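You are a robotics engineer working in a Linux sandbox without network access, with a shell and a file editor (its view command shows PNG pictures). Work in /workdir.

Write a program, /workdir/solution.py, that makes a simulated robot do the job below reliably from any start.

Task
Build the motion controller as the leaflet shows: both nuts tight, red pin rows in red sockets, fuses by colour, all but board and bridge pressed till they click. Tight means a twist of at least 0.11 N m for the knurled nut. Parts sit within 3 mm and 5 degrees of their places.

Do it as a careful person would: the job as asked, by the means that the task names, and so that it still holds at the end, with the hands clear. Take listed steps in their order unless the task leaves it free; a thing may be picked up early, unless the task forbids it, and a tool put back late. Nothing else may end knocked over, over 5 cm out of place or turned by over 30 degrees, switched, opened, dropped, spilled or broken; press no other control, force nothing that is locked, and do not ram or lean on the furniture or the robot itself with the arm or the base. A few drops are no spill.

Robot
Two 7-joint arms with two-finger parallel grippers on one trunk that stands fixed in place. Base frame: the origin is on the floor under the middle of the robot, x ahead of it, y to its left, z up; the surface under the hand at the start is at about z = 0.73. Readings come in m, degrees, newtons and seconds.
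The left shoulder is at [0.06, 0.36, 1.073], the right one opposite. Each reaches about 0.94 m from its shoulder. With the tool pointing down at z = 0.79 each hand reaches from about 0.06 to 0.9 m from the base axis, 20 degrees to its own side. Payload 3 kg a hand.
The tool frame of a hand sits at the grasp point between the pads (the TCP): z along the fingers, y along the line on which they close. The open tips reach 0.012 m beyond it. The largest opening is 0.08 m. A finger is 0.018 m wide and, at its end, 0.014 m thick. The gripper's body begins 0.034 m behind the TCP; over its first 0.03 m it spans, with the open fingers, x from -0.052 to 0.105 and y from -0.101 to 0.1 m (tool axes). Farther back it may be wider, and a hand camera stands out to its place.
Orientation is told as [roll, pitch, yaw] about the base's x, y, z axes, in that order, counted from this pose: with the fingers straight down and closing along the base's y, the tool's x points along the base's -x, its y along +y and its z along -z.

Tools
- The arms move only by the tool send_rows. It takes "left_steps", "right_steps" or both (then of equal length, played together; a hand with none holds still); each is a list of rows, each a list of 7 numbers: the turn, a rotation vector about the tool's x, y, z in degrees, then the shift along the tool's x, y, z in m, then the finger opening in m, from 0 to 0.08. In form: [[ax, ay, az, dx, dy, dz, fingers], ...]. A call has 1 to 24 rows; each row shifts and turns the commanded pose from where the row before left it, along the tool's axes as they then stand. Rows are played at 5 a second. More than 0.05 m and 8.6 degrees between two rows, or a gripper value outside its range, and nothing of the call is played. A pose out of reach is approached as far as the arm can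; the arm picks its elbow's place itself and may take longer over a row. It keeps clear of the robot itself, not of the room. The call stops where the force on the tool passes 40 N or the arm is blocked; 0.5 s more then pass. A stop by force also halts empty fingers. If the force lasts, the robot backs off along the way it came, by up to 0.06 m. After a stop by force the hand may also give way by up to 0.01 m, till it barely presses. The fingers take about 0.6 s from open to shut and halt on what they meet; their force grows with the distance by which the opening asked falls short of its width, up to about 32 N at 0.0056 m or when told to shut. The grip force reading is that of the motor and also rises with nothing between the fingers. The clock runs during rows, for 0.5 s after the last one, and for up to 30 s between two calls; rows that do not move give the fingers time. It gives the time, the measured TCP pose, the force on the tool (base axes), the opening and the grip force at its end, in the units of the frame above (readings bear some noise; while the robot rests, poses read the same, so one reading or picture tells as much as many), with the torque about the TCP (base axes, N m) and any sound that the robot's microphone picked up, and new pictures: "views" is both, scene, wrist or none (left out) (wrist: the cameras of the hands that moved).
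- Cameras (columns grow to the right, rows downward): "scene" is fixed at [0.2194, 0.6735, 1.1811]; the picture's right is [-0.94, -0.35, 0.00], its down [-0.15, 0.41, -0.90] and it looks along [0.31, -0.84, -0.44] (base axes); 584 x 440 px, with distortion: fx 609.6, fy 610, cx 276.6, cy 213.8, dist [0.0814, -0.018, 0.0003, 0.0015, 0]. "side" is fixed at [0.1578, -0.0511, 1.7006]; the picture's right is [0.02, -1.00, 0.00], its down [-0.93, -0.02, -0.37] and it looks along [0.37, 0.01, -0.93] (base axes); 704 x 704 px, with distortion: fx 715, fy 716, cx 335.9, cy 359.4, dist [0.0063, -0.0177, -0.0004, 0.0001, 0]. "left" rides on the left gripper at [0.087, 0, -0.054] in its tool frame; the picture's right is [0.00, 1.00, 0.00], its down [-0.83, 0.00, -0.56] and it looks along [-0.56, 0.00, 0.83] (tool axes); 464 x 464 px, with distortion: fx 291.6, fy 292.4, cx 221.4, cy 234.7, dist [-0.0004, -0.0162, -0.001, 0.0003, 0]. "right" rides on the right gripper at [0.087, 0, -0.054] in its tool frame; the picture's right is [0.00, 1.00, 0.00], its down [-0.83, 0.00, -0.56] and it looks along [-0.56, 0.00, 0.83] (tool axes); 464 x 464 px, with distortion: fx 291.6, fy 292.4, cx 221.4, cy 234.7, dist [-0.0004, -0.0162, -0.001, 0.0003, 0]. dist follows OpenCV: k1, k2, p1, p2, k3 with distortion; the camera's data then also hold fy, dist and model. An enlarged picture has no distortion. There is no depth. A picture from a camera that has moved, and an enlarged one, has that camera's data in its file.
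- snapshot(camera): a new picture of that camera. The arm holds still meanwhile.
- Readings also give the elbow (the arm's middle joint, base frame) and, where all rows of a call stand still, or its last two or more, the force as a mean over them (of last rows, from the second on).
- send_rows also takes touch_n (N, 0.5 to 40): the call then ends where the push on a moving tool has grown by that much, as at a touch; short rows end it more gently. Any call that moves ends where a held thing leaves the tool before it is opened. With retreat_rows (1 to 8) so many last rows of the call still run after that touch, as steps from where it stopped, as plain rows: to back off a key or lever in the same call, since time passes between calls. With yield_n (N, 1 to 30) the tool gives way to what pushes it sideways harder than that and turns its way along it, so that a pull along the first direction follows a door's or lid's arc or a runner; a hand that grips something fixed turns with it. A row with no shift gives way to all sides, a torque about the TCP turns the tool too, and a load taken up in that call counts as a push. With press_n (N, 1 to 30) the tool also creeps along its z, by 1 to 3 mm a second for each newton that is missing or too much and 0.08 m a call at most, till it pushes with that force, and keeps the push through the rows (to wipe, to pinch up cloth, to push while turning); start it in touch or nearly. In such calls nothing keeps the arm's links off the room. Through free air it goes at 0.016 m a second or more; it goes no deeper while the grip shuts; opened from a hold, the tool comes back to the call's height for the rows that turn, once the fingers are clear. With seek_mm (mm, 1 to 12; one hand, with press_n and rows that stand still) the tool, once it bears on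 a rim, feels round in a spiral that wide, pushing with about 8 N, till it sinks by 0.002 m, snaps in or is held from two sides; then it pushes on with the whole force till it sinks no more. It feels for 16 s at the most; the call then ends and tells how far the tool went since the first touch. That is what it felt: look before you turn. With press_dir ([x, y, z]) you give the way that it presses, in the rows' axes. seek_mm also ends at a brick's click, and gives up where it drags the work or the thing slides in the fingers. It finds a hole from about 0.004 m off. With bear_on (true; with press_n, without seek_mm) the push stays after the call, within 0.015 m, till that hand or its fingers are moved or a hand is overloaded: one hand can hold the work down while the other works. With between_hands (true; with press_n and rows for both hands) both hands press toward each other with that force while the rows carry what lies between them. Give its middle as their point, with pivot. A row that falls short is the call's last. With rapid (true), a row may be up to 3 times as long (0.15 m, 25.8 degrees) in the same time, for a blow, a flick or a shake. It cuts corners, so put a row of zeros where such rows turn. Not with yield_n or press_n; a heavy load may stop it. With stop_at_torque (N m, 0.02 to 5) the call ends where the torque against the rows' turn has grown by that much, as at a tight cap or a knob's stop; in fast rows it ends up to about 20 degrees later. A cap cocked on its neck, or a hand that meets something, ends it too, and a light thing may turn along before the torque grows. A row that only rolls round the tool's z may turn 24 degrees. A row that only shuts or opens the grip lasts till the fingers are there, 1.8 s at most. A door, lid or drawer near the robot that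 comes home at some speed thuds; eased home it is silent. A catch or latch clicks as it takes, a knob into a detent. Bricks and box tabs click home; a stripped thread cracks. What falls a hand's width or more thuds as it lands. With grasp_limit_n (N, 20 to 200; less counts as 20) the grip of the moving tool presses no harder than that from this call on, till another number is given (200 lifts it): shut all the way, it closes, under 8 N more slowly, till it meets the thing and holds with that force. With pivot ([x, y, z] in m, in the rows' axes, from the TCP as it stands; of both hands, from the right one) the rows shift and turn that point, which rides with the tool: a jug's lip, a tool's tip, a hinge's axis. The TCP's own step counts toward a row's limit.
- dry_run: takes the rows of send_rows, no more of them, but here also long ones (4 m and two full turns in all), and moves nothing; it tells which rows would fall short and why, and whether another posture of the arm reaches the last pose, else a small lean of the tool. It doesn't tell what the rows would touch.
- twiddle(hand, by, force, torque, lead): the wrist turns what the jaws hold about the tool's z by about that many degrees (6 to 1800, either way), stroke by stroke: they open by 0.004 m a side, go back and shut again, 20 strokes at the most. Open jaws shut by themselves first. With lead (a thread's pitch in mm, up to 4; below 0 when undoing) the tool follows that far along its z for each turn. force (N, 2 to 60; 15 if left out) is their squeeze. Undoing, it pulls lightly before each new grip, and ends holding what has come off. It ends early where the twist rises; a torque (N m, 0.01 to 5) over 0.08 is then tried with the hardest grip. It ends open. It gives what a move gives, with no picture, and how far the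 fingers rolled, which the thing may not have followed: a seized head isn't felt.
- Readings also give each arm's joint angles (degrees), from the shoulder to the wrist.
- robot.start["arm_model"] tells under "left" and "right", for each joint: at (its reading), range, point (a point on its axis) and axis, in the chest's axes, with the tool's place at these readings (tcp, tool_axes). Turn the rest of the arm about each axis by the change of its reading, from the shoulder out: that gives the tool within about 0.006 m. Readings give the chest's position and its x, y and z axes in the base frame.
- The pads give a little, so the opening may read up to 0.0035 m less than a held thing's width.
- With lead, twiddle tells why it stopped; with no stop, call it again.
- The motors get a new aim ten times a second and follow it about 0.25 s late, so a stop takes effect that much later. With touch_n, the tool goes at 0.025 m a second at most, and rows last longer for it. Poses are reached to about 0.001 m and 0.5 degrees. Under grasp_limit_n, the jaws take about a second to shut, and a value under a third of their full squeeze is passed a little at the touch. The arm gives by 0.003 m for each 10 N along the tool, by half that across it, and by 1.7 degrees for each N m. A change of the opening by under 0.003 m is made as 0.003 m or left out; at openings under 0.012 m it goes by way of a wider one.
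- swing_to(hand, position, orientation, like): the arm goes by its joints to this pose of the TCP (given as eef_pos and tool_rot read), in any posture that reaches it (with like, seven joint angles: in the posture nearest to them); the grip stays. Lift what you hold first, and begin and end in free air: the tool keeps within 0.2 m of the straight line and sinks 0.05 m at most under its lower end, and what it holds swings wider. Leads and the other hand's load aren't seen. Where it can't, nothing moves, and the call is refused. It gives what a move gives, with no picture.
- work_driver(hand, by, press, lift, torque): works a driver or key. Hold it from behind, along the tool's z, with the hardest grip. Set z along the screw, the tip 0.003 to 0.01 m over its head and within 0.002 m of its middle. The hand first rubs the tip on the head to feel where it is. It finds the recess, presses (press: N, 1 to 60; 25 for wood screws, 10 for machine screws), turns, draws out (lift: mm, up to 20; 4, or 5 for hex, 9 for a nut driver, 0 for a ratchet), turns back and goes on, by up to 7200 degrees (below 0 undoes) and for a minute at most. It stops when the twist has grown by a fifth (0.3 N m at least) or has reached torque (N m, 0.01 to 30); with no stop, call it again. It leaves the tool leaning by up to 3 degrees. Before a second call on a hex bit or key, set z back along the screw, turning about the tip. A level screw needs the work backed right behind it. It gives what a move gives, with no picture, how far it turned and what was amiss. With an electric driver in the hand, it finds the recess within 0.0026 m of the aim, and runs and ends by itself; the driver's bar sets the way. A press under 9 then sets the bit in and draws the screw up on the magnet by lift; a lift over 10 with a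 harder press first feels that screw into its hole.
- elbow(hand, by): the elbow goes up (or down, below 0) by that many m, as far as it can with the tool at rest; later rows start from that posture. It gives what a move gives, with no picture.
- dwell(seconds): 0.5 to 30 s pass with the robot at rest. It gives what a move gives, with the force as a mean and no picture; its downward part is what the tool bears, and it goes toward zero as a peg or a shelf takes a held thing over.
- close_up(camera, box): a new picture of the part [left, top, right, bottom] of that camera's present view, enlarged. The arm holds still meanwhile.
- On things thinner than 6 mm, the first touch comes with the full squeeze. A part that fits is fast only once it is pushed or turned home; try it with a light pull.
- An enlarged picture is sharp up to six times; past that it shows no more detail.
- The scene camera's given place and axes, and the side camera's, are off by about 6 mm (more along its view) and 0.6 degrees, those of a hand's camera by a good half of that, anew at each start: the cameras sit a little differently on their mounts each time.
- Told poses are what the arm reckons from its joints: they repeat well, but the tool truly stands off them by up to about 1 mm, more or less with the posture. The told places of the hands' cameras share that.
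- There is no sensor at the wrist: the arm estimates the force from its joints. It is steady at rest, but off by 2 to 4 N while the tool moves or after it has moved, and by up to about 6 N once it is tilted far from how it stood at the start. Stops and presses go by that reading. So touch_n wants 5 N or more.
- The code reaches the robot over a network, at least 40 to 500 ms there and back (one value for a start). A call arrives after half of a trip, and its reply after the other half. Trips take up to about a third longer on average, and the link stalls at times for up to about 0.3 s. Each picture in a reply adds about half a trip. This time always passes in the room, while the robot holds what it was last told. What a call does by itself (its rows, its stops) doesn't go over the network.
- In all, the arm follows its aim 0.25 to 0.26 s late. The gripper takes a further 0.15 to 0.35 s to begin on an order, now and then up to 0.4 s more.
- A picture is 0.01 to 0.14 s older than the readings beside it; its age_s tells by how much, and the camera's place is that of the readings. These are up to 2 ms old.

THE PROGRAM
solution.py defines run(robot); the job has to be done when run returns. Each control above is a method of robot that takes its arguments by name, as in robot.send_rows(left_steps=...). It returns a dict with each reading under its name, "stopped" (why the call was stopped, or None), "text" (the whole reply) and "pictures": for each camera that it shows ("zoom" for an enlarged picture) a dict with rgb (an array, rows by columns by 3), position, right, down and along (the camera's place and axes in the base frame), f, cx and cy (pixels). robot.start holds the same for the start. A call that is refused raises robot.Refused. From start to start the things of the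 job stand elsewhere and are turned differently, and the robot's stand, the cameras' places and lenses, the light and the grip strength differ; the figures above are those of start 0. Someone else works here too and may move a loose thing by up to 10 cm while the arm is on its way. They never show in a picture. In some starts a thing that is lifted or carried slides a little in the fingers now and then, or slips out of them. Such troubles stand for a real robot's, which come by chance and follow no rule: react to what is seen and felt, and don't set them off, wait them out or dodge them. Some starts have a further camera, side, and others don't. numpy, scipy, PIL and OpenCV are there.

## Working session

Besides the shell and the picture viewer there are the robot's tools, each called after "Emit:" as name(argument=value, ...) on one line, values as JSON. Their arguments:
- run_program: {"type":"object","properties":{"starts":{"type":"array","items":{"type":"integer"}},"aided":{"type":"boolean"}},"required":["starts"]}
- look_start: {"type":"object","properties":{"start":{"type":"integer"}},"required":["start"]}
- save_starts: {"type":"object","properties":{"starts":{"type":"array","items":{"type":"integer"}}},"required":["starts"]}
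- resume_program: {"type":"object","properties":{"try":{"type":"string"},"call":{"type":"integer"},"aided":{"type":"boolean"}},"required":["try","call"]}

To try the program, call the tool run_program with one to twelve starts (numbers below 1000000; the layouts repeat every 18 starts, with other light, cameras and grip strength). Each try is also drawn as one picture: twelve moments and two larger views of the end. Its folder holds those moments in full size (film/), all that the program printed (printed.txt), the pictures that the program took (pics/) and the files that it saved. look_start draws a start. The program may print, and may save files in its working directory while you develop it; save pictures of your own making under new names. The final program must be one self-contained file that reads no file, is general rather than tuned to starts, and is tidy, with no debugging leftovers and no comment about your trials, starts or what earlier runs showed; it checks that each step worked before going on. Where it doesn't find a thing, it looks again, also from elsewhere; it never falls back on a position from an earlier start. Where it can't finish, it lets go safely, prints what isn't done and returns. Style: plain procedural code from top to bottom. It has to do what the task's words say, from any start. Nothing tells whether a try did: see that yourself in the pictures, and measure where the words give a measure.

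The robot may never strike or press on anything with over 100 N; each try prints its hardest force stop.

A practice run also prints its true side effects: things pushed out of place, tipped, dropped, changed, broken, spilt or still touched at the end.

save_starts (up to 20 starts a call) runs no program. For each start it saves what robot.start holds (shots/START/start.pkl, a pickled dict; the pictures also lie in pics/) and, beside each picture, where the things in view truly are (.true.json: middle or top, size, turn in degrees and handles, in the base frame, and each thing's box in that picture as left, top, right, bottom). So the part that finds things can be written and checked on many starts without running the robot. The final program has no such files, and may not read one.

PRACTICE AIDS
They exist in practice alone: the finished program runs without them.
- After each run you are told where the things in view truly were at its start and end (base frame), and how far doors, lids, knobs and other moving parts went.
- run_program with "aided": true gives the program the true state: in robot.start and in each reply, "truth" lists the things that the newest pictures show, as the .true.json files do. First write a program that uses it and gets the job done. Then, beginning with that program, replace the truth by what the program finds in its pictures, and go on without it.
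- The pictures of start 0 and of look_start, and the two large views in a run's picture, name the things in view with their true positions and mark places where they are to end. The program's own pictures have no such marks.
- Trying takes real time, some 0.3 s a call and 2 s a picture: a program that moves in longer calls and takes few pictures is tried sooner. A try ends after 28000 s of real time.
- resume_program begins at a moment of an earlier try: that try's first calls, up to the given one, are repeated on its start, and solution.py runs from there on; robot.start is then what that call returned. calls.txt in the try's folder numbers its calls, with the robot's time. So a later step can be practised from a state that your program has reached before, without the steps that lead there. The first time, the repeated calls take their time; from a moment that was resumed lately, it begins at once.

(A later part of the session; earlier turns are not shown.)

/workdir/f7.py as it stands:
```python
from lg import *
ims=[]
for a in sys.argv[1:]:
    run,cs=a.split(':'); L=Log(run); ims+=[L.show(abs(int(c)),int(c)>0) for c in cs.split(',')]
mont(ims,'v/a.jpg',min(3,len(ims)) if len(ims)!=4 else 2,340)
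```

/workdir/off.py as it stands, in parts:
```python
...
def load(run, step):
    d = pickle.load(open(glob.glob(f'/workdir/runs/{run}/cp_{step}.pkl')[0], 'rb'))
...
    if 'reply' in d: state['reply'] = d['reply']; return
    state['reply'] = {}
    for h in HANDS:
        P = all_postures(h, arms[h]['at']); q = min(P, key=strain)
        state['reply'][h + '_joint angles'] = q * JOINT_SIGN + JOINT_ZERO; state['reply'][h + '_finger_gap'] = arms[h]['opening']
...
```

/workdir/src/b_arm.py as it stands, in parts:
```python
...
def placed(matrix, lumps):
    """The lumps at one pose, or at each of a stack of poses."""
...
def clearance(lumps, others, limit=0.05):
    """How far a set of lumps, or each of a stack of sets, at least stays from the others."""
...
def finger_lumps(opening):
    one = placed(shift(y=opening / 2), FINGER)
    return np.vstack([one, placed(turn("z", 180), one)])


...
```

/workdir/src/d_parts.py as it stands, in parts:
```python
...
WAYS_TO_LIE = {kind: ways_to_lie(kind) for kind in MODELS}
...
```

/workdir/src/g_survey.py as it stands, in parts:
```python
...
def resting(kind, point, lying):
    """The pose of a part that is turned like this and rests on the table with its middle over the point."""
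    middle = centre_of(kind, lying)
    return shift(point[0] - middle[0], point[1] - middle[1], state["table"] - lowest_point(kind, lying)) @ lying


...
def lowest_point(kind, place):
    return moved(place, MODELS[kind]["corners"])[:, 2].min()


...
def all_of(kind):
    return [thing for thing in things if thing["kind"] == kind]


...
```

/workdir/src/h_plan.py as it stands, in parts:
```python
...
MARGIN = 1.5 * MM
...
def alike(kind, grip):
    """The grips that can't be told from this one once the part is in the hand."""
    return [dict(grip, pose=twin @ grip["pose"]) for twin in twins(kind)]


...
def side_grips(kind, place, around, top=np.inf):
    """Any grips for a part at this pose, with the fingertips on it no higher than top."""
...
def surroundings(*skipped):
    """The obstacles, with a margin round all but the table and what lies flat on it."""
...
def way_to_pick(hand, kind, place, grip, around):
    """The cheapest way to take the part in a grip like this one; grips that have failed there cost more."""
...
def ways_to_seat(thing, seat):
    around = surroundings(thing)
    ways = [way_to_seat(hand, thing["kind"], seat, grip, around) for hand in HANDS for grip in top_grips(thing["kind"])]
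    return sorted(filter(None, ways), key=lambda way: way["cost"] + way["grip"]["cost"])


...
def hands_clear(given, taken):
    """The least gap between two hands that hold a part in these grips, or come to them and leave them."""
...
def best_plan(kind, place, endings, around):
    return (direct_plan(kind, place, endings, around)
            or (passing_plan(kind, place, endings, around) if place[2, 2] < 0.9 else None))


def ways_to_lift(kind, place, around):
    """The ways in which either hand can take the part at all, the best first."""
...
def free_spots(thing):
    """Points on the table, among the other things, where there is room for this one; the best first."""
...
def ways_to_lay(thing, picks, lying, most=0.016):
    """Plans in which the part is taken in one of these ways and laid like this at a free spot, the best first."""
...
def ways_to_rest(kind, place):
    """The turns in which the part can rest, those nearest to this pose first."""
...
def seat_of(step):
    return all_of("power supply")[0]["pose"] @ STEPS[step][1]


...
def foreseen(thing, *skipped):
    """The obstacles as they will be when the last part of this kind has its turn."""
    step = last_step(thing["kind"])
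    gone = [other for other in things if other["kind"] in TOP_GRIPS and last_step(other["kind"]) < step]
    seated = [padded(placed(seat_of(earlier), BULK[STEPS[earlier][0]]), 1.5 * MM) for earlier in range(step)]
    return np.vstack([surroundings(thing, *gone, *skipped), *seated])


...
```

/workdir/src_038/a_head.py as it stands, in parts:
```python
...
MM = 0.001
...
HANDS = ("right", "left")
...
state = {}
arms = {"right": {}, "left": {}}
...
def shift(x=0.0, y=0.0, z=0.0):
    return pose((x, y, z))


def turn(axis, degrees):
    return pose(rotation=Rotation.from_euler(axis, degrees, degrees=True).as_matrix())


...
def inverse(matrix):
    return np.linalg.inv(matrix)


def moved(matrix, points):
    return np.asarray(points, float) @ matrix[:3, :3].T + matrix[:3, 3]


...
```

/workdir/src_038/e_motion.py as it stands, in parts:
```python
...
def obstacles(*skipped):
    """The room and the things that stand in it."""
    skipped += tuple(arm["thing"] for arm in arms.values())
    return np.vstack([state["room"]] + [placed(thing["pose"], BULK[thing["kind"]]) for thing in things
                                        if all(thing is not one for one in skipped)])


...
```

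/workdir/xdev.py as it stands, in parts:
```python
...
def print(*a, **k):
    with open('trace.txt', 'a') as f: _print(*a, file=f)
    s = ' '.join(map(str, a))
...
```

View /workdir/v/a.jpg

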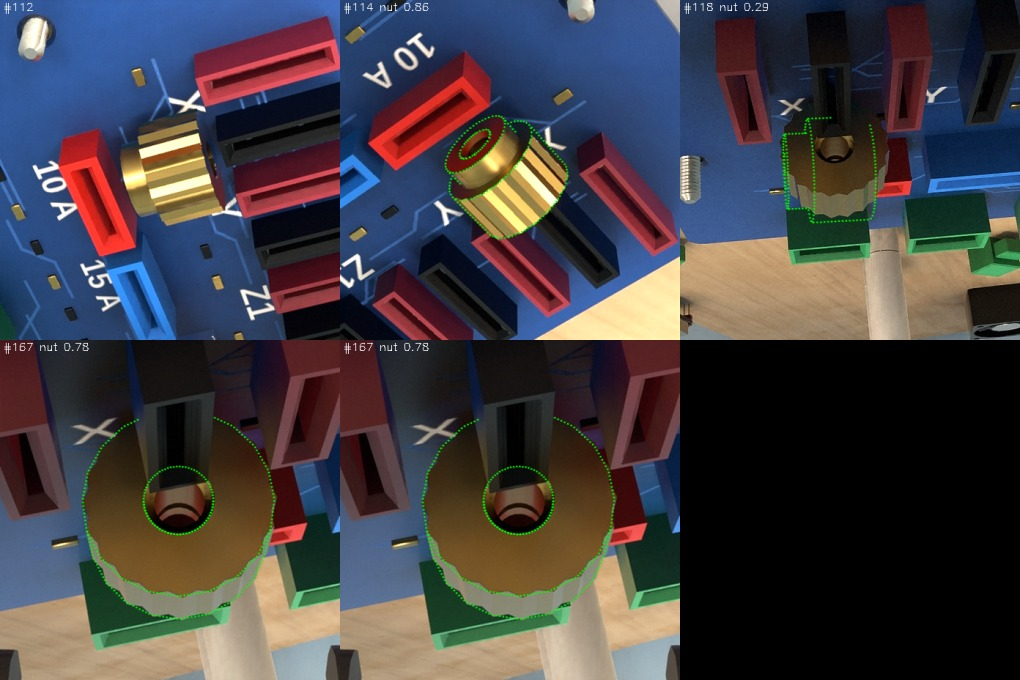

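```bash
cd /workdir && cat off.py lib.py; cat src/e_motion.py | sed -n 1,254p
```

```text
from lib import *
import sys
np.set_printoptions(precision=3, suppress=True, linewidth=170)
def load(run, step):
    d = pickle.load(open(glob.glob(f'/workdir/runs/{run}/cp_{step}.pkl')[0], 'rb'))
    things[:] = d['things']; arms.update(d['arms']); state.update(d['state']); state.setdefault('margin',MARGIN); state.setdefault('front',0.33)
    if 'reply' in d: state['reply'] = d['reply']; return
    state['reply'] = {}
    for h in HANDS:
        P = all_postures(h, arms[h]['at']); q = min(P, key=strain)
        state['reply'][h + '_joint angles'] = q * JOINT_SIGN + JOINT_ZERO; state['reply'][h + '_finger_gap'] = arms[h]['opening']
import glob
import glob as _g
for _f in sorted(_g.glob('/workdir/src/*.py')): exec(compile(open(_f).read(),_f,'exec'))
import pickle,time,json
from mont import mont
np.set_printoptions(precision=3,suppress=True,linewidth=170)
# ---------------------------------------------------------------------------------------------
# Moving the arms
# ---------------------------------------------------------------------------------------------

WIDEST = 0.08
LINK_MARGINS = np.array([15] * 9 + [5] * 2) * MM
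TRUNK = np.vstack([lump((-300, -600, 0), (175, 600, 745)), lump((-300, -120, 0), (100, 120, 1200))])
TABLE = lump((0, -2000, 0), (2000, 2000, 730))
PARKED = {"right": hand_pose((0.42, -0.37, 1.05)), "left": hand_pose((0.42, 0.40, 1.05))}


def reading(hand, name):
    return np.array(state["reply"][f"{hand}_{name}"])


def told_pose(hand):
    rotation = Rotation.from_euler("xyz", reading(hand, "tool_rot"), degrees=True).as_matrix()
    return pose(reading(hand, "eef_pos"), rotation) @ FINGERS_DOWN


def posture(hand):
    return (reading(hand, "joint angles") - JOINT_ZERO) * JOINT_SIGN


def settle(hand, reply, target=None):
    """Takes in a reply; says whether the hand has come to its target."""
    state["reply"] = reply
    state["heard"] += str(reply.get("heard", ""))
    arm = arms[hand]
    arm["at"] = told_pose(hand) @ arm["bias"]
    if target is None or reply["stopped"]:
        return False
    distance, angle = apart(arm["at"], target)
    if distance < 1.2 * MM and angle < 0.8:
        arm["at"] = target
    return distance < 3 * MM and angle < 1.5


def rows_between(start, target, opening, step):
    distance, angle = apart(start, target)
    count = int(max(1, np.ceil(distance / step), np.ceil(angle / min(8.0, step * 400))))
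    way = to_vector(inverse(start) @ target) / count
    return [[*np.degrees(way[3:]), *Rotation.from_rotvec(-row * way[3:]).apply(way[:3]), opening]
            for row in range(count)]


def slide(hand, *targets, step=0.03, touch_n=None):
    """Moves the tool in straight lines through the targets; says whether it got to the last."""
    arm = arms[hand]
    rows = []
    for start, target in zip((arm["at"], *targets), targets):
        rows += rows_between(start, target, arm["opening"], step)
    for first in range(0, len(rows), 24):
        reply = state["robot"].send_rows(**{hand + "_steps": np.array(rows[first:first + 24]).tolist()},
                                         **(dict(touch_n=touch_n) if touch_n else {}))
        if reply["stopped"]:
            break
    return settle(hand, reply, targets[-1])


def set_fingers(hand, opening):
    """Opens or shuts the fingers; gives the gap that they have come to."""
    arm = arms[hand]
    arm["opening"] = float(np.clip(opening, 0, WIDEST))
    row = [0.0] * 6 + [arm["opening"]]
    settle(hand, state["robot"].send_rows(**{hand + "_steps": [row]}), arm["at"])
    return float(reading(hand, "finger_gap"))


def padded(lumps, margin):
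    return lumps + np.r_[np.zeros(15), margin]


def tool_lumps(opening, kind=None, held=None):
    """The hand, and the part that it holds, each with the margin that it needs."""
    lumps = [finger_lumps(opening), padded(PALM, 3 * MM)]
    return np.vstack(lumps + ([] if kind is None else [placed(held, BULK[kind])]))


def present_tool(hand):
    arm = arms[hand]
    gap = max(float(reading(hand, "finger_gap")), arm["opening"])
    return tool_lumps(gap, arm["thing"]["kind"], arm["held"]) if arm["thing"] else tool_lumps(gap)


def present_arm(hand):
    return arm_lumps(hand, posture(hand), present_tool(hand))


PARKED_ANGLES = {hand: min(all_postures(hand, PARKED[hand]), key=strain) for hand in HANDS}
PARKED_ARM = {hand: padded(arm_lumps(hand, PARKED_ANGLES[hand], tool_lumps(WIDEST)), 10 * MM) for hand in HANDS}


def obstacles(*skipped):
    """The room and the things that stand in it."""
    skipped += tuple(arm["thing"] for arm in arms.values())
    return np.vstack([state["room"]] + [placed(thing["pose"], BULK[thing["kind"]]) for thing in things
                                        if all(thing is not one for one in skipped)])


def ceiling(around):
    """The height of the tallest thing on the table."""
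    return np.max(corners_of(around[len(state["room"]):])[:, 2], initial=state["table"])


def headroom(tool, lumps, around):
    """By how much the tool has to rise to be well above all the things on the table."""
    return ceiling(around) + 0.017 - corners_of(placed(tool, lumps))[:, 2].min()


def airspace():
    return np.vstack([state["room"], lump((200, -700, 0), (950, 450, ceiling(obstacles()) / MM))])


def arm_room(hand, angles, around):
    """The clearance of the arm's links, beyond the margin that they need."""
    lumps = arm_lumps(hand, angles, np.zeros((0, 16)))
    lumps[..., 15] += LINK_MARGINS
    return np.minimum(clearance(lumps[..., 2:, :], around, 0.03), clearance(lumps[..., 3:, :], TRUNK, 0.03))


def good_postures(hand, tool, around, near=None):
    """The postures for a pose of the tool in which the links are clear, with their costs, best first."""
    found = all_postures(hand, tool)
    cost = strain(found) + (0 if near is None else (((found - near) / 150) ** 2).sum(1))
    order = np.argsort(cost)
    order = np.r_[order[:10], order[10::1 + len(order) // 60]]
    if not len(order):
        return found, cost
    room = arm_room(hand, found[order], around)
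    cost = cost[order] + np.maximum(1 - room / 0.03, 0)
    keep = np.argsort(cost)
    keep = keep[room[keep] > 0]
    return found[order][keep], cost[keep]


def follow(hand, angles, tool):
    """The posture to which the arm comes when its tool goes a short way; None if it can't."""
    found = () if angles is None else all_postures(hand, tool)
    change = np.abs(found - angles).max(1) if len(found) else [np.inf]
    return found[np.argmin(((found - angles) ** 2).sum(1))] if np.min(change) < 45 else None


def swing_is_clear(hand, start, end, around, tool):
    sweep = np.abs(end - start).max()
    share = np.linspace(0, 1, int(sweep / 2) + 4)
    path = start + share[:, None] * (end - start)
    places = tool_pose(hand, path)
    points = places[:, :3, 3]
    if (points[:, 2].min() < min(points[0, 2], points[-1, 2]) - 0.04
            or np.linalg.norm(points - points[0] - share[:, None] * (points[-1] - points[0]), axis=1).max() > 0.17):
        return False
    room = clearance(placed(places, tool), around, 0.03)
    allowed = np.minimum(room[0] + share * sweep * 0.2 * MM, room[-1] + (1 - share) * sweep * 0.2 * MM) - MM
    if (room < np.minimum(allowed, 0.012)).any():
        return False
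    room = arm_room(hand, path, around)
    return room.min() >= min(room[0] - MM, room[-1] - MM, 0)


def is_clear(hand, angles, around, tool, margin=0.0):
    return (arm_room(hand, angles, around) > min(margin, 0)
            and clearance(placed(tool_pose(hand, angles), tool), around, 0.03) > margin)


def shortened(path, is_free):
    """The stops of a path that can't be left out."""
    if len(path) == 1:
        return []
    farthest = next(index for index in range(len(path) - 1, 0, -1) if index == 1 or is_free(path[0], path[index]))
    return [path[farthest]] + shortened(path[farthest:], is_free)


def find_path(hand, end, around):
    """Postures through which the arm can swing to the last one, found by growing paths from both ends."""
    start, tool = posture(hand), present_tool(hand)

    def is_free(one, two):
        return swing_is_clear(hand, one, two, around, tool)

    if is_free(start, end):
        return [end]
    random = np.random.default_rng(0)
    leaving, coming, found = [[start]], [[end]], []
    for attempt in range(900):
        growing, waiting = (leaving, coming) if attempt % 2 else (coming, leaving)
        aim = random.dirichlet((0.7, 0.7, 0.5)) @ [start, end, PARKED_ANGLES[hand]] + random.normal(0, 8 + attempt / 25, 7)
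        aim = np.clip(aim, JOINT_LOW + 5, JOINT_HIGH - 5)
        path = min(growing, key=lambda one: np.linalg.norm(one[-1] - aim))
        stop = path[-1] + (aim - path[-1]) * min(1, random.uniform(10, 60) / np.abs(aim - path[-1]).max())
        if is_clear(hand, stop, around, tool, 0.012) and is_free(path[-1], stop):
            growing.append(path + [stop])
            rest = min(waiting, key=lambda one: np.linalg.norm(one[-1] - stop))
            if is_free(stop, rest[-1]):
                whole = growing[-1] + rest[::-1]
                found.append(shortened(whole if growing is leaving else whole[::-1], is_free))
        if len(found) == 4:
            break
    return min(found, default=None,
               key=lambda path: np.linalg.norm(np.diff([start] + path, axis=0), axis=1).sum() + 30 * len(path))


def swing_joints(hand, place, angles, splits=2):
    """One swing by the joints; where the robot refuses it, the same way in halves."""
    orientation = Rotation.from_matrix((place @ FINGERS_DOWN)[:3, :3]).as_euler("xyz", degrees=True)
    try:
        reply = state["robot"].swing_to(hand=hand, position=place[:3, 3].tolist(), orientation=orientation.tolist(),
                                        like=(angles * JOINT_SIGN + JOINT_ZERO).tolist())
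    except state["robot"].Refused as refusal:
        if not splits:
            raise Trouble(f"a swing of the {hand} arm was refused: {refusal}")
        halfway = (posture(hand) + angles) / 2
        swing_joints(hand, tool_pose(hand, halfway), halfway, splits - 1)
        return swing_joints(hand, place, angles, splits - 1)
    if not settle(hand, reply, place) and (reply["stopped"] or apart(arms[hand]["at"], place)[0] > 0.01):
        raise Trouble(f"the {hand} arm was stopped on its way: {reply['stopped']}")


def swing(hand, target, angles=None, opening=None):
    """Takes the hand through free air to the target; the other arm makes way if it has to."""
    other = OTHER[hand]
    rise = headroom(arms[hand]["at"], present_tool(hand), obstacles())
    if rise > 5 * MM:
        slide(hand, raised(arms[hand]["at"], rise))
    if opening is not None and opening < arms[hand]["opening"]:
        set_fingers(hand, opening)
    if angles is None:
        choice = good_postures(hand, target, np.vstack([airspace(), PARKED_ARM[other]]), posture(hand))[0]
        if not len(choice):
            raise Trouble(f"the {hand} arm can't reach its place")
        angles = choice[0]
    other_arm = padded(present_arm(other), 5 * MM)
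    clear = is_clear(hand, angles, other_arm, present_tool(hand), -3 * MM)
    path = find_path(hand, angles, np.vstack([airspace(), other_arm])) if clear else None
    if path is None and not (is_parked(other) or arms[other]["thing"] or target is PARKED[hand]):
        park(other)
        return swing(hand, target, angles, opening)
    if path is None:
        raise Trouble(f"the {hand} arm has no free way")
    for stop in path:
        swing_joints(hand, target if stop is angles else tool_pose(hand, stop), stop)
    if opening is not None and opening > arms[hand]["opening"]:
        set_fingers(hand, opening)


def is_parked(hand):
    return np.abs(posture(hand) - PARKED_ANGLES[hand]).max() < 15 and apart(arms[hand]["at"], PARKED[hand])[0] < 0.02


def park(hand):
    if not is_parked(hand):
        swing(hand, PARKED[hand], PARKED_ANGLES[hand])
```

```bash
cd /workdir && export OMP_NUM_THREADS=1 && cat > n1.py <<'E'
from off import *
load('044_start3',sys.argv[1])
th=[t for t in things if t['kind']=='nut' and t['pose'][2,3]>0.76][0]
S=all_of('power supply')[0]['pose']; print('nut in psu', (inverse(S)@th['pose'])[:3]*[1,1,1,1000], 'lowest', lowest_point('nut',th['pose'])-S[2,3])
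print('tried',len(state['tried']))
for m in (1,0):
    state['margin']=m*MARGIN
    around=surroundings(th)
    for fam in (side_grips,rough_grips):
        t=time.time(); G=fam('nut',th['pose'],around); t1=time.time()
        P=[p for p in (way_to_pick(h,'nut',th['pose'],g,around) for g in G for h in HANDS) if p]
        print(m,fam.__name__,len(G),len(P),'%.1f %.1f'%(t1-t,time.time()-t1))
        for p in sorted(P,key=lambda p:p['cost'])[:4]:
            T=inverse(S)@th['pose']@p['grip']['pose']
            print('  ',p['hand'],'%.1f %.1f'%(p['cost'],p['grip']['cost']),'w %.1f'%(p['grip']['width']*1e3),T[:3,3]*1e3,T[:3,2],T[:3,1],'centre in tool',moved(inverse(p['grip']['pose']),(0,0,.009))*1e3)
    picks=ways_to_lift('nut',th['pose'],around)
    for lying in ways_to_rest('nut',th['pose']):
        t=time.time(); L=ways_to_lay(th,picks,lying); 
        end=ways_to_seat(th,seat_of(2)); later=foreseen(th)
        ok=[best_plan('nut',p['spot'],end,later) is not None for p in L[:4]]
        print('  lying',lying[2,:3],len(L),ok,'%.1f'%(time.time()-t))
E
python3 n1.py r184
```

```text
nut in psu [[  0.98    0.198   0.033 -57.32 ]
 [ -0.032  -0.008   0.999   0.627]
 [  0.198  -0.98   -0.001  20.735]] lowest 0.01163337833718836
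tried 6
1 side_grips 94 184 2.1 3.2
   left 2.3 1.0 w 17.8 [-59.033   8.699  30.527] [ 0.198 -0.008 -0.98 ] [ 0.98  -0.032  0.198] centre in tool [ 1.  0. 10.]
   right 2.3 1.0 w 17.8 [-59.033   8.699  30.527] [ 0.198 -0.008 -0.98 ] [-0.98   0.032 -0.198] centre in tool [-1.  0. 10.]
   right 2.8 1.5 w 17.8 [-59.218   6.858  31.142] [ 0.2    0.251 -0.947] [-0.98   0.032 -0.198] centre in tool [ 0.  0. 11.]
   left 2.9 1.5 w 17.8 [-59.218   6.858  31.142] [ 0.2    0.251 -0.947] [ 0.98  -0.032  0.198] centre in tool [-0. -0. 11.]
1 rough_grips 80 157 2.2 2.1
   right 5.7 4.6 w 17.8 [-56.957  10.129  30.446] [ 0.003  0.157 -0.988] [-0.999  0.044  0.004] centre in tool [2.025 0.    9.522]
   right 5.7 4.7 w 17.8 [-56.989   9.313  31.42 ] [-0.011 -0.156 -0.988] [-0.999  0.044  0.004] centre in tool [-1.976 -0.    10.516]
   right 5.8 4.8 w 19.2 [-57.397   7.699  32.578] [-0.004  0.    -1.   ] [-0.976  0.217  0.004] centre in tool [-1.966  0.    11.852]
   right 5.8 4.8 w 17.8 [-57.059   7.62   32.576] [-0.004  0.    -1.   ] [-0.999  0.044  0.004] centre in tool [-2.     0.    11.852]
  lying [ 0.259 -0.966  0.   ] 13 [False, False, False, False] 2.6
  lying [-0.177 -0.832  0.525] 14 [False, False, False, False] 1.9
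  lying [ 0.632 -0.569  0.525] 0 [] 3.4
  lying [-0.707 -0.707  0.   ] 0 [] 3.5
  lying [ 0.966 -0.259  0.   ] 12 [False, False, False, False] 4.0
  lying [-0.809 -0.263  0.525] 0 [] 3.5
  lying [ 0. -0. -1.] 12 [False, False, False, False] 3.1
  lying [0. 0. 1.] 0 [] 3.5
  lying [0.809 0.263 0.525] 0 [] 3.5
  lying [-0.966  0.259  0.   ] 0 [] 3.5
  lying [0.707 0.707 0.   ] 12 [False, False, False, False] 4.1
  lying [-0.632  0.569  0.525] 0 [] 0.4
  lying [0.177 0.832 0.525] 0 [] 3.5
  lying [-0.259  0.966  0.   ] 0 [] 0.4
0 side_grips 182 276 1.5 4.9
   left 1.9 0.7 w 17.8 [-58.406   9.676  27.585] [ 0.198 -0.008 -0.98 ] [ 0.98  -0.032  0.198] centre in tool [-0. -0.  7.]
   right 1.9 0.7 w 17.8 [-58.406   9.676  27.585] [ 0.198 -0.008 -0.98 ] [-0.98   0.032 -0.198] centre in tool [0. 0. 7.]
   right 2.1 0.9 w 17.8 [-58.819   7.361  29.248] [ 0.2    0.251 -0.947] [-0.98   0.032 -0.198] centre in tool [0. 0. 9.]
   right 2.1 0.9 w 17.8 [-58.648   9.824  28.806] [ 0.183 -0.266 -0.946] [-0.98   0.032 -0.198] centre in tool [-2.  0.  8.]
0 rough_grips 80 157 2.2 2.2
   right 5.4 4.3 w 17.8 [-57.043   8.312  29.145] [ 0.003  0.157 -0.988] [-0.999  0.044  0.004] centre in tool [0.025 0.    8.522]
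   right 5.4 4.5 w 17.8 [-57.063   7.621  31.576] [-0.004  0.    -1.   ] [-0.999  0.044  0.004] centre in tool [-2.     0.    10.852]
   right 5.4 4.5 w 19.2 [-57.402   7.7    31.578] [-0.004  0.    -1.   ] [-0.976  0.217  0.004] centre in tool [-1.966  0.    10.852]
   right 5.4 4.5 w 17.8 [-57.      9.157  30.432] [-0.011 -0.156 -0.988] [-0.999  0.044  0.004] centre in tool [-1.976  0.     9.516]
  lying [ 0.259 -0.966  0.   ] 16 [False, False, False, False] 2.6
  lying [-0.177 -0.832  0.525] 14 [False, False, False, False] 2.0
  lying [ 0.632 -0.569  0.525] 0 [] 3.5
  lying [-0.707 -0.707  0.   ] 0 [] 3.5
  lying [ 0.966 -0.259  0.   ] 0 [] 3.5
  lying [-0.809 -0.263  0.525] 0 [] 3.5
  lying [ 0. -0. -1.] 12 [False, False, False, False] 3.2
  lying [0. 0. 1.] 0 [] 3.6
  lying [0.809 0.263 0.525] 0 [] 3.6
  lying [-0.966  0.259  0.   ] 0 [] 3.5
  lying [0.707 0.707 0.   ] 0 [] 3.5
  lying [-0.632  0.569  0.525] 0 [] 0.5
  lying [0.177 0.832 0.525] 12 [False, False, False, False] 2.3
  lying [-0.259  0.966  0.   ] 0 [] 0.5
```

```bash
cd /workdir && export OMP_NUM_THREADS=1 && cat lg.py | head -40; cat xdev.py | head -90
```

```text
from lib import *
import sys
class Log:
    def __init__(s,run):
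        f=glob.glob(f'/workdir/runs/{run}/log.pkl'); assert len(f)==1,f
        d=pickle.load(open(f[0],'rb')); s.shots,s.fits=d['shots'],d['fits']; s.dir=f[0][:-7]
        s.files=sorted(glob.glob(s.dir+'pics/*_zoom.png'),key=lambda g:int(g.split('/')[-1].split('_')[0]))
        s.files=s.files[-len(s.shots):]
    def pic(s,i):
        z=s.shots[i]; z=dict(z,rgb=cv2.imdecode(z['rgb'],1) if 'rgb' in z else cv2.imread(s.files[i])[...,::-1].copy()); p=develop(z,z['pose'],z['gains']); p.update(rgb=z['rgb'],gains=z['gains'],call=z['call']); return p
    def id(s,call): return [i for i,z in enumerate(s.shots) if z['call']<=call][-1]
    def others(s,f): return [(MODELS[k] if isinstance(k,str) else finger_pair(k),p) for k,p in f['others']]
    def best(s,call):
        F=[f for f in s.fits if f['call']==call]; return max(F,key=lambda f:f['out'][1]) if F else None
    def show(s,call,draw=True,size=464):
        p=s.pic(s.id(call)); call=p['call']; im=bgr(p); im=cv2.resize(im,(size,size),interpolation=cv2.INTER_CUBIC)
        f=s.best(call) or s.best(call+1)
        if f and draw: overlay(im,p,f.get('model') or MODELS[f['kind']],f['out'][0],s.others(f))
        cv2.putText(im,f"#{call} "+(f"{f['kind']} {f['out'][1]:.2f}" if f else ''),(4,14),0,0.5,(255,255,255)); return im
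import glob
def bgr(p): return np.ascontiguousarray(np.clip((p['rgb']*p['gains'])[...,::-1],0,255).astype(np.uint8))
def overlay(im,p,model,place,others=(),col=(0,255,0)):
    e=visible_edges(p,model,place,list(others),5); k=len(im)/p['size']
    for u in project(p,moved(place,e['points'])): cv2.circle(im,tuple(np.int32(((u+.5)*k-.5)*16)),10,col,-1,cv2.LINE_AA,4)
    return im
if __name__=='__main__':
    L=Log(sys.argv[1]); ims=[L.show(abs(int(c)),int(c)>0) for c in sys.argv[2:]]
    mont(ims,'v/a.jpg',min(3,len(ims)) if len(ims)!=4 else 2,464)
import pickle, time, os, sys
np.set_printoptions(precision=2, suppress=True, linewidth=170)
_print = print
def print(*a, **k):
    with open('trace.txt', 'a') as f: _print(*a, file=f)
    s = ' '.join(map(str, a))
    if s.startswith(('That did', 'Stopped', 'The motion', 'While', 'Trace')): _print('#%d %s' % (DEV['calls'], s[:110] if not s.startswith('Trace') else s[-600:]))
DEV = dict(calls=0, say=False, shots=[], fits=[], draw=True)
class Proxy:
    def __init__(s, robot): s._r = robot; s.Refused = robot.Refused; s.start = robot.start
    def __getattr__(s, name):
        f = getattr(s._r, name)
        def call(**k):
            r = f(**k); DEV['calls'] += 1
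            if name == 'close_up':
                z = dict(r['pictures']['zoom']); del z['rgb']
                DEV['shots'].append(dict(z, hand=k['camera'], call=DEV['calls']))
            else:
                if r.get('stopped'): print('  #%d %s STOPPED: %s' % (DEV['calls'], name, r['stopped'].split(';')[0]))
                extra = {a[:40]: str(b)[:90] for a, b in r.items() if not a.startswith(('left_', 'right_', 'chest', 'time_s', 'text', 'pictures', 'stop', 'right joints', 'left joints', 'stops so'))}
                if extra: print('  #%d' % DEV['calls'], extra)
                if DEV['say']:
                    print('  #%d %s' % (DEV['calls'], name), ' | '.join(l for l in r['text'].splitlines() if not l.startswith(('left_', 'right_', 'chest', 'time_s'))))
            return r
        return call
_take = take_picture
def take_picture(hand, box):
    p = _take(hand, box); p['id'] = len(DEV['shots']) - 1; DEV['shots'][-1].update(pose=p['pose'], gains=arms[hand]['gains']); return p
_fit = fit_pose
def kind_of(model): return next((k for k, m in MODELS.items() if m is model), None)
def fit_pose(pictures, model, place, slack, others=(), axes=None, windows=(6, 4, 2.5, 1.5)):
    out = _fit(pictures, model, place, slack, others, axes, windows)
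    if DEV.get('log') and kind_of(model):
        DEV['fits'].append(dict(model=model if kind_of(model) == 'controller' else None, ids=[p['id'] for p in pictures], kind=kind_of(model), start=place, slack=slack, axes=axes, out=out, call=DEV['calls'],
                                others=[(kind_of(m) or -2 * m['high'][0, 1], p) for m, p in others]))
    return out
def _wrap(name, show):
    f = globals()[name]
    def g(*a, **k):
        pre = show(a, k, None, None); out = f(*a, **k); show(a, k, out, pre); return out
    globals()[name] = g
def delta(a, b):
    v = to_vector(inverse(a) @ b); return np.r_[v[:3] / MM, np.degrees(v[3:])].round(1)
_wrap('identify', lambda a, k, out, pre: a[1]['pose'] if out is None else print('  #%d %s %s %s %.2f' % (DEV['calls'], sys._getframe(2).f_code.co_name, a[2], delta(pre, out[0]), out[1])))
def checkpoint(name):
    keep = {k: v for k, v in state.items() if k not in ('robot', 'reply')}
    pickle.dump(dict(things=things, arms=arms, state=keep, calls=DEV['calls'], reply={k: v for k, v in state['reply'].items() if k != 'pictures'}), open(f'cp_{name}.pkl', 'wb')); finish()
    print('CHECKPOINT', name, 'call', DEV['calls'], 'time', state['reply']['time_s'])
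def restore(robot, path):
    cv2.setNumThreads(1); d = pickle.load(open(path, 'rb')); things[:] = d['things']; arms.update(d['arms']); state.update(d['state'], robot=Proxy(robot), reply=robot.start); DEV.update(calls=d['calls'], log=True); state.setdefault('front', 0.33)
def finish():
    pickle.dump(dict(shots=DEV['shots'], fits=DEV['fits']), open('log.pkl', 'wb'))
_sf = set_fingers
def set_fingers(hand, opening):
    g = _sf(hand, opening)
    if opening == 0: print('  #%d shut gap %.1f grip %.1f' % (DEV['calls'], g / MM, reading(hand, 'grasp_force')))
    return g
```

```bash
cd /workdir && export OMP_NUM_THREADS=1 && cat > n2.py <<'E'
from off import *
load('044_start3','r184')
th=[t for t in things if t['kind']=='nut' and t['pose'][2,3]>0.76][0]
state['margin']=MARGIN
end=ways_to_seat(th,seat_of(2)); later=foreseen(th); print('endings',[(e['hand'],round(e['cost'],1)) for e in end])
sp=free_spots(th)[0]; print(sp)
for lying in WAYS_TO_LIE['nut']:
  for yaw in (0,90,180,270):
    place=shift(*sp[:2])@turn('z',yaw)@resting('nut',(0,0),lying)
    grips=side_grips('nut',place,later,(6.5-1.4)*MM)
    picks=[p for p in (way_to_pick(h,'nut',place,g,later) for g in grips for h in HANDS) if p]
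    hc=[max(hands_clear(p['grip'],t) for t in alike('nut',end[0]['grip'])) for p in picks[:10]]
    print(lying[2,:3],yaw,len(grips),len(picks),np.array(hc)*1e3, best_plan('nut',place,end,later) is not None)
E
python3 n2.py
```

```text
endings [('right', np.float64(1.0)), ('left', np.float64(1.2))]
[ 0.398 -0.02   0.75 ]
[0. 0. 1.] 0 0 0 [] True
[0. 0. 1.] 90 0 0 [] True
[0. 0. 1.] 180 0 0 [] True
[0. 0. 1.] 270 0 0 [] True
[-0.386 -0.758  0.525] 0 0 0 [] False
[-0.386 -0.758  0.525] 90 0 0 [] False
[-0.386 -0.758  0.525] 180 0 0 [] False
[-0.386 -0.758  0.525] 270 0 0 [] False
[-0.707  0.707  0.   ] 0 0 0 [] False
[-0.707  0.707  0.   ] 90 0 0 [] False
[-0.707  0.707  0.   ] 180 0 0 [] False
[-0.707  0.707  0.   ] 270 0 0 [] False
[-0.  0. -1.] 0 0 0 [] False
[-0.  0. -1.] 90 0 0 [] False
[-0.  0. -1.] 180 0 0 [] False
[-0.  0. -1.] 270 0 0 [] False
```

```bash
cd /workdir && export OMP_NUM_THREADS=1 && cat > n3.py <<'E'
from off import *
load('044_start3','r171')
th=[t for t in things if t['kind']=='nut' and t['pose'][2,3]>0.76][0]
T=arms['right']['at']@shift(z=0.05); S=all_of('power supply')[0]['pose']
print('centre in tool',moved(inverse(T)@th['pose'],(0,0,.009))*1e3)
print((inverse(S)@T)[:3]*[1,1,1,1000]); print((inverse(S)@state['tried'][-1][1])[:3]*[1,1,1,1000])
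ob=obstacles(th)
for op in (0.0258,0.0178):
  L=placed(T,finger_lumps(op)); c=np.array([clearance(L,o[None],0.05) for o in ob]); i=np.argsort(c)[:3]; print(op,c[i]*1e3,moved(inverse(S),ob[i,:3])*1e3)
E
python3 n3.py; python3 f7.py 044_start3:165,167,182,184
```

```text
centre in tool [ 4.057 -0.157 17.65 ]
[[  0.091   0.982   0.167 -57.353]
 [  0.862   0.006  -0.507  17.263]
 [ -0.498   0.19   -0.846  37.611]]
[[  0.091   0.982   0.168 -55.995]
 [  0.863   0.006  -0.505  13.727]
 [ -0.496   0.191  -0.847  31.719]]
0.0258 [2.151 7.348 8.075] [[-66.35  31.    13.85]
 [-42.35  31.    13.85]
 [  0.     0.     8.8 ]]
0.0178 [2.151 6.605 7.604] [[-66.35  31.    13.85]
 [-42.35  31.    13.85]
 [-53.65  31.    13.85]]
```

View /workdir/v/a.jpg

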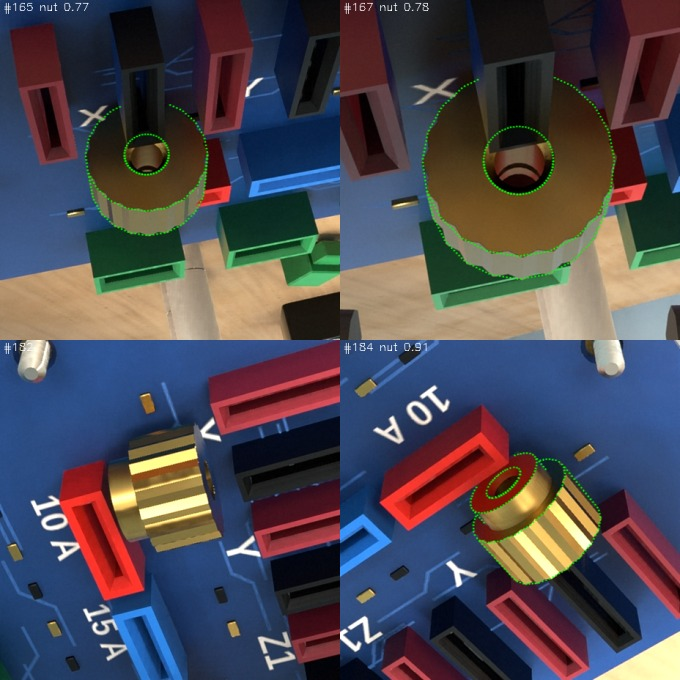

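```bash
cd /workdir && grep -n "def best_matches" -A22 src/c_model.py; grep -n "def match_colours" -A40 src/c_model.py; grep -n "def rest_poses" -B12 -A10 src/g_survey.py; cat ed.py
```

```text
230:def best_matches(*arguments, **options):
231-    return sorted(match_colours(*arguments, **options), key=lambda match: -match[0])
232-
233-
234-def find_edges(picture, pixels, edges, window):
235-    """How far off each edge lies in the picture, along its normal, and how sure that is."""
236-    steps = np.arange(-np.ceil(window) - 3, np.ceil(window) + 3.1, 0.5)
237-    normal = edges["normal"]
238-    at = pixels[:, None] + steps[:, None] * normal[:, None]
239-    values = sum(cv2.remap(picture["smooth"], np.float32(at + aside * (normal[:, ::-1] * (1, -1))[:, None]), None,
240-                           cv2.INTER_LINEAR, borderMode=cv2.BORDER_REPLICATE) / 150 for aside in (-1.3, 0, 1.3))
241-    slope = np.linalg.norm(values[:, 6:-4] - values[:, 4:-6], axis=2)
242-    u, v = np.clip(np.rint(at).astype(int), 0, picture["size"] - 1).transpose(2, 0, 1)
243-    own = picture["shares"][edges["inside"][:, None], v, u] / 255
244-    inner, outer = (own[:, :-12] + own[:, 2:-10]) / 2, (own[:, 12:] + own[:, 10:-2]) / 2
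245-    same = (edges["inside"] == edges["outside"])[:, None]
246-    colours = (0.25 + 0.75 * inner) * (1 - 0.6 * np.where(same, 1 - outer, outer))
247-    before, top, after = slope[:, :-2], slope[:, 1:-1], slope[:, 2:]
248-    sure = ((top >= before) & (top > after)) * np.clip((top - 2) / 8, 0, None) ** 0.5 * colours
249-    best = np.arange(len(sure)), (sure * np.exp(-0.7 * (steps[6:-6] / window) ** 2)).argmax(1)
250-    bend = np.maximum(2 * top - before - after, 1e-6)
251-    return steps[6:-6][best[1]] + 0.25 * np.clip((after - before) / bend, -1, 1)[best], np.minimum(sure[best], 1)
252-
194:def match_colours(picture, model, candidates, radius, others=(), normal=(0, 0, 1), detail=36, rim=0.0):
195-    """Slides each candidate pose in its plane to where the colours fit best: (area, share, pose).
196-
197-    With a rim, bare table is expected that far round the outline.
198-    """
199-    eye = picture["pose"][:3, 3]
200-    scale = picture["f"] / max(moved(inverse(picture["pose"]) @ candidates[0], middle_of(model))[2], 0.03)
201-    step = max(1, int(round(np.linalg.norm(model["high"].max(0) - model["low"].min(0)) * scale / detail)))
202-    reach, rim = int(radius * scale / step) + 1, int(np.ceil(rim * scale / step))
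203-    outlines = np.array([project(picture, moved(place, model["corners"])) for place in candidates])
204-    outlines = np.clip(outlines, -picture["size"], 2 * picture["size"]) / step
205-    lows, highs = np.int64(np.floor(outlines.min(1))) - rim, np.int64(np.ceil(outlines.max(1))) + 1 + rim
206-    fields = {colour: evidence(picture, colour, lows.min(0) - reach, highs.max(0) + reach, step)
207-              for colour in {0, *model["colour"]} - {ANY}}
208-    offsets = np.stack(np.meshgrid(*[np.arange(-reach, reach + 1)] * 2), -1).reshape(-1, 2)
209-    found = []
210-    for place, low, high in zip(candidates, lows, highs):
211-        cells = np.stack(np.meshgrid(np.arange(low[0], high[0]), np.arange(low[1], high[1])), -1)
212-        _, entry, _, colour = cast(picture, (cells.reshape(-1, 2) + 0.5) * step - 0.5, [(model, place), *others])
213-        entry, colour = entry.reshape(cells.shape[:2]), colour.reshape(cells.shape[:2])
214-        around = cv2.dilate(np.uint8(entry == 0), np.ones((2 * rim + 1, 2 * rim + 1), np.uint8)) & (entry < 0)
215-        colour = np.where((entry == 0) & (colour != ANY), colour, around - 1.0)
216-        (left, top), (right, bottom) = low - lows.min(0), high - lows.min(0) + 2 * reach
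217-        total = np.zeros(len(offsets))
218-        for index in np.unique(colour[colour >= 0]):
219-            total += cv2.matchTemplate(fields[index][top:bottom, left:right], np.float32(colour == index),
220-                                       cv2.TM_CCORR).ravel()
221-        best = (total - 1e-3 * (offsets ** 2).sum(1)).argmax()
222-        middle = moved(place, middle_of(model))
223-        way = rays(picture, project(picture, middle) + offsets[best] * step)
224-        slid = eye + way * np.dot(middle - eye, normal) / np.dot(way, normal)
225-        found.append((total[best] * (step / scale) ** 2, total[best] / max((colour > 0).sum(), 1),
226-                      pose(slid - middle) @ place))
227-    return found
228-
229-
230-def best_matches(*arguments, **options):
231-    return sorted(match_colours(*arguments, **options), key=lambda match: -match[0])
232-
233-
234-def find_edges(picture, pixels, edges, window):
1-# ---------------------------------------------------------------------------------------------
2-# Finding the things on the table
3-# ---------------------------------------------------------------------------------------------
4-
5-def resting(kind, point, lying):
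6-    """The pose of a part that is turned like this and rests on the table with its middle over the point."""
7-    middle = centre_of(kind, lying)
8-    return shift(point[0] - middle[0], point[1] - middle[1], state["table"] - lowest_point(kind, lying)) @ lying
9-
10-
11:def rest_poses(kind, point, lying):
12-    repeat = SYMMETRY.get(kind, 360) if abs(lying[2, 2]) > 0.99 else 360
13-    return [resting(kind, point, turn("z", yaw) @ lying) for yaw in range(0, repeat, 6 if kind in LARGE else 15)]
14-
15-
16-def centre_of(kind, place):
17-    return moved(place, middle_of(MODELS[kind]))
18-
19-
20-def lowest_point(kind, place):
21-    return moved(place, MODELS[kind]["corners"])[:, 2].min()
import re,os
def P(f): return f if os.path.exists(f) else f'/workdir/src/{f}.py'
def sub(f,a,b):
    f=P(f); s=open(f).read(); assert a in s,(f,a); open(f,'w').write(s.replace(a,b))
def between(f,a,b,new):
    f=P(f); s=open(f).read(); i=s.index(a); j=s.index(b,i+1) if b else len(s); open(f,'w').write(s[:i]+new+s[j:])
```

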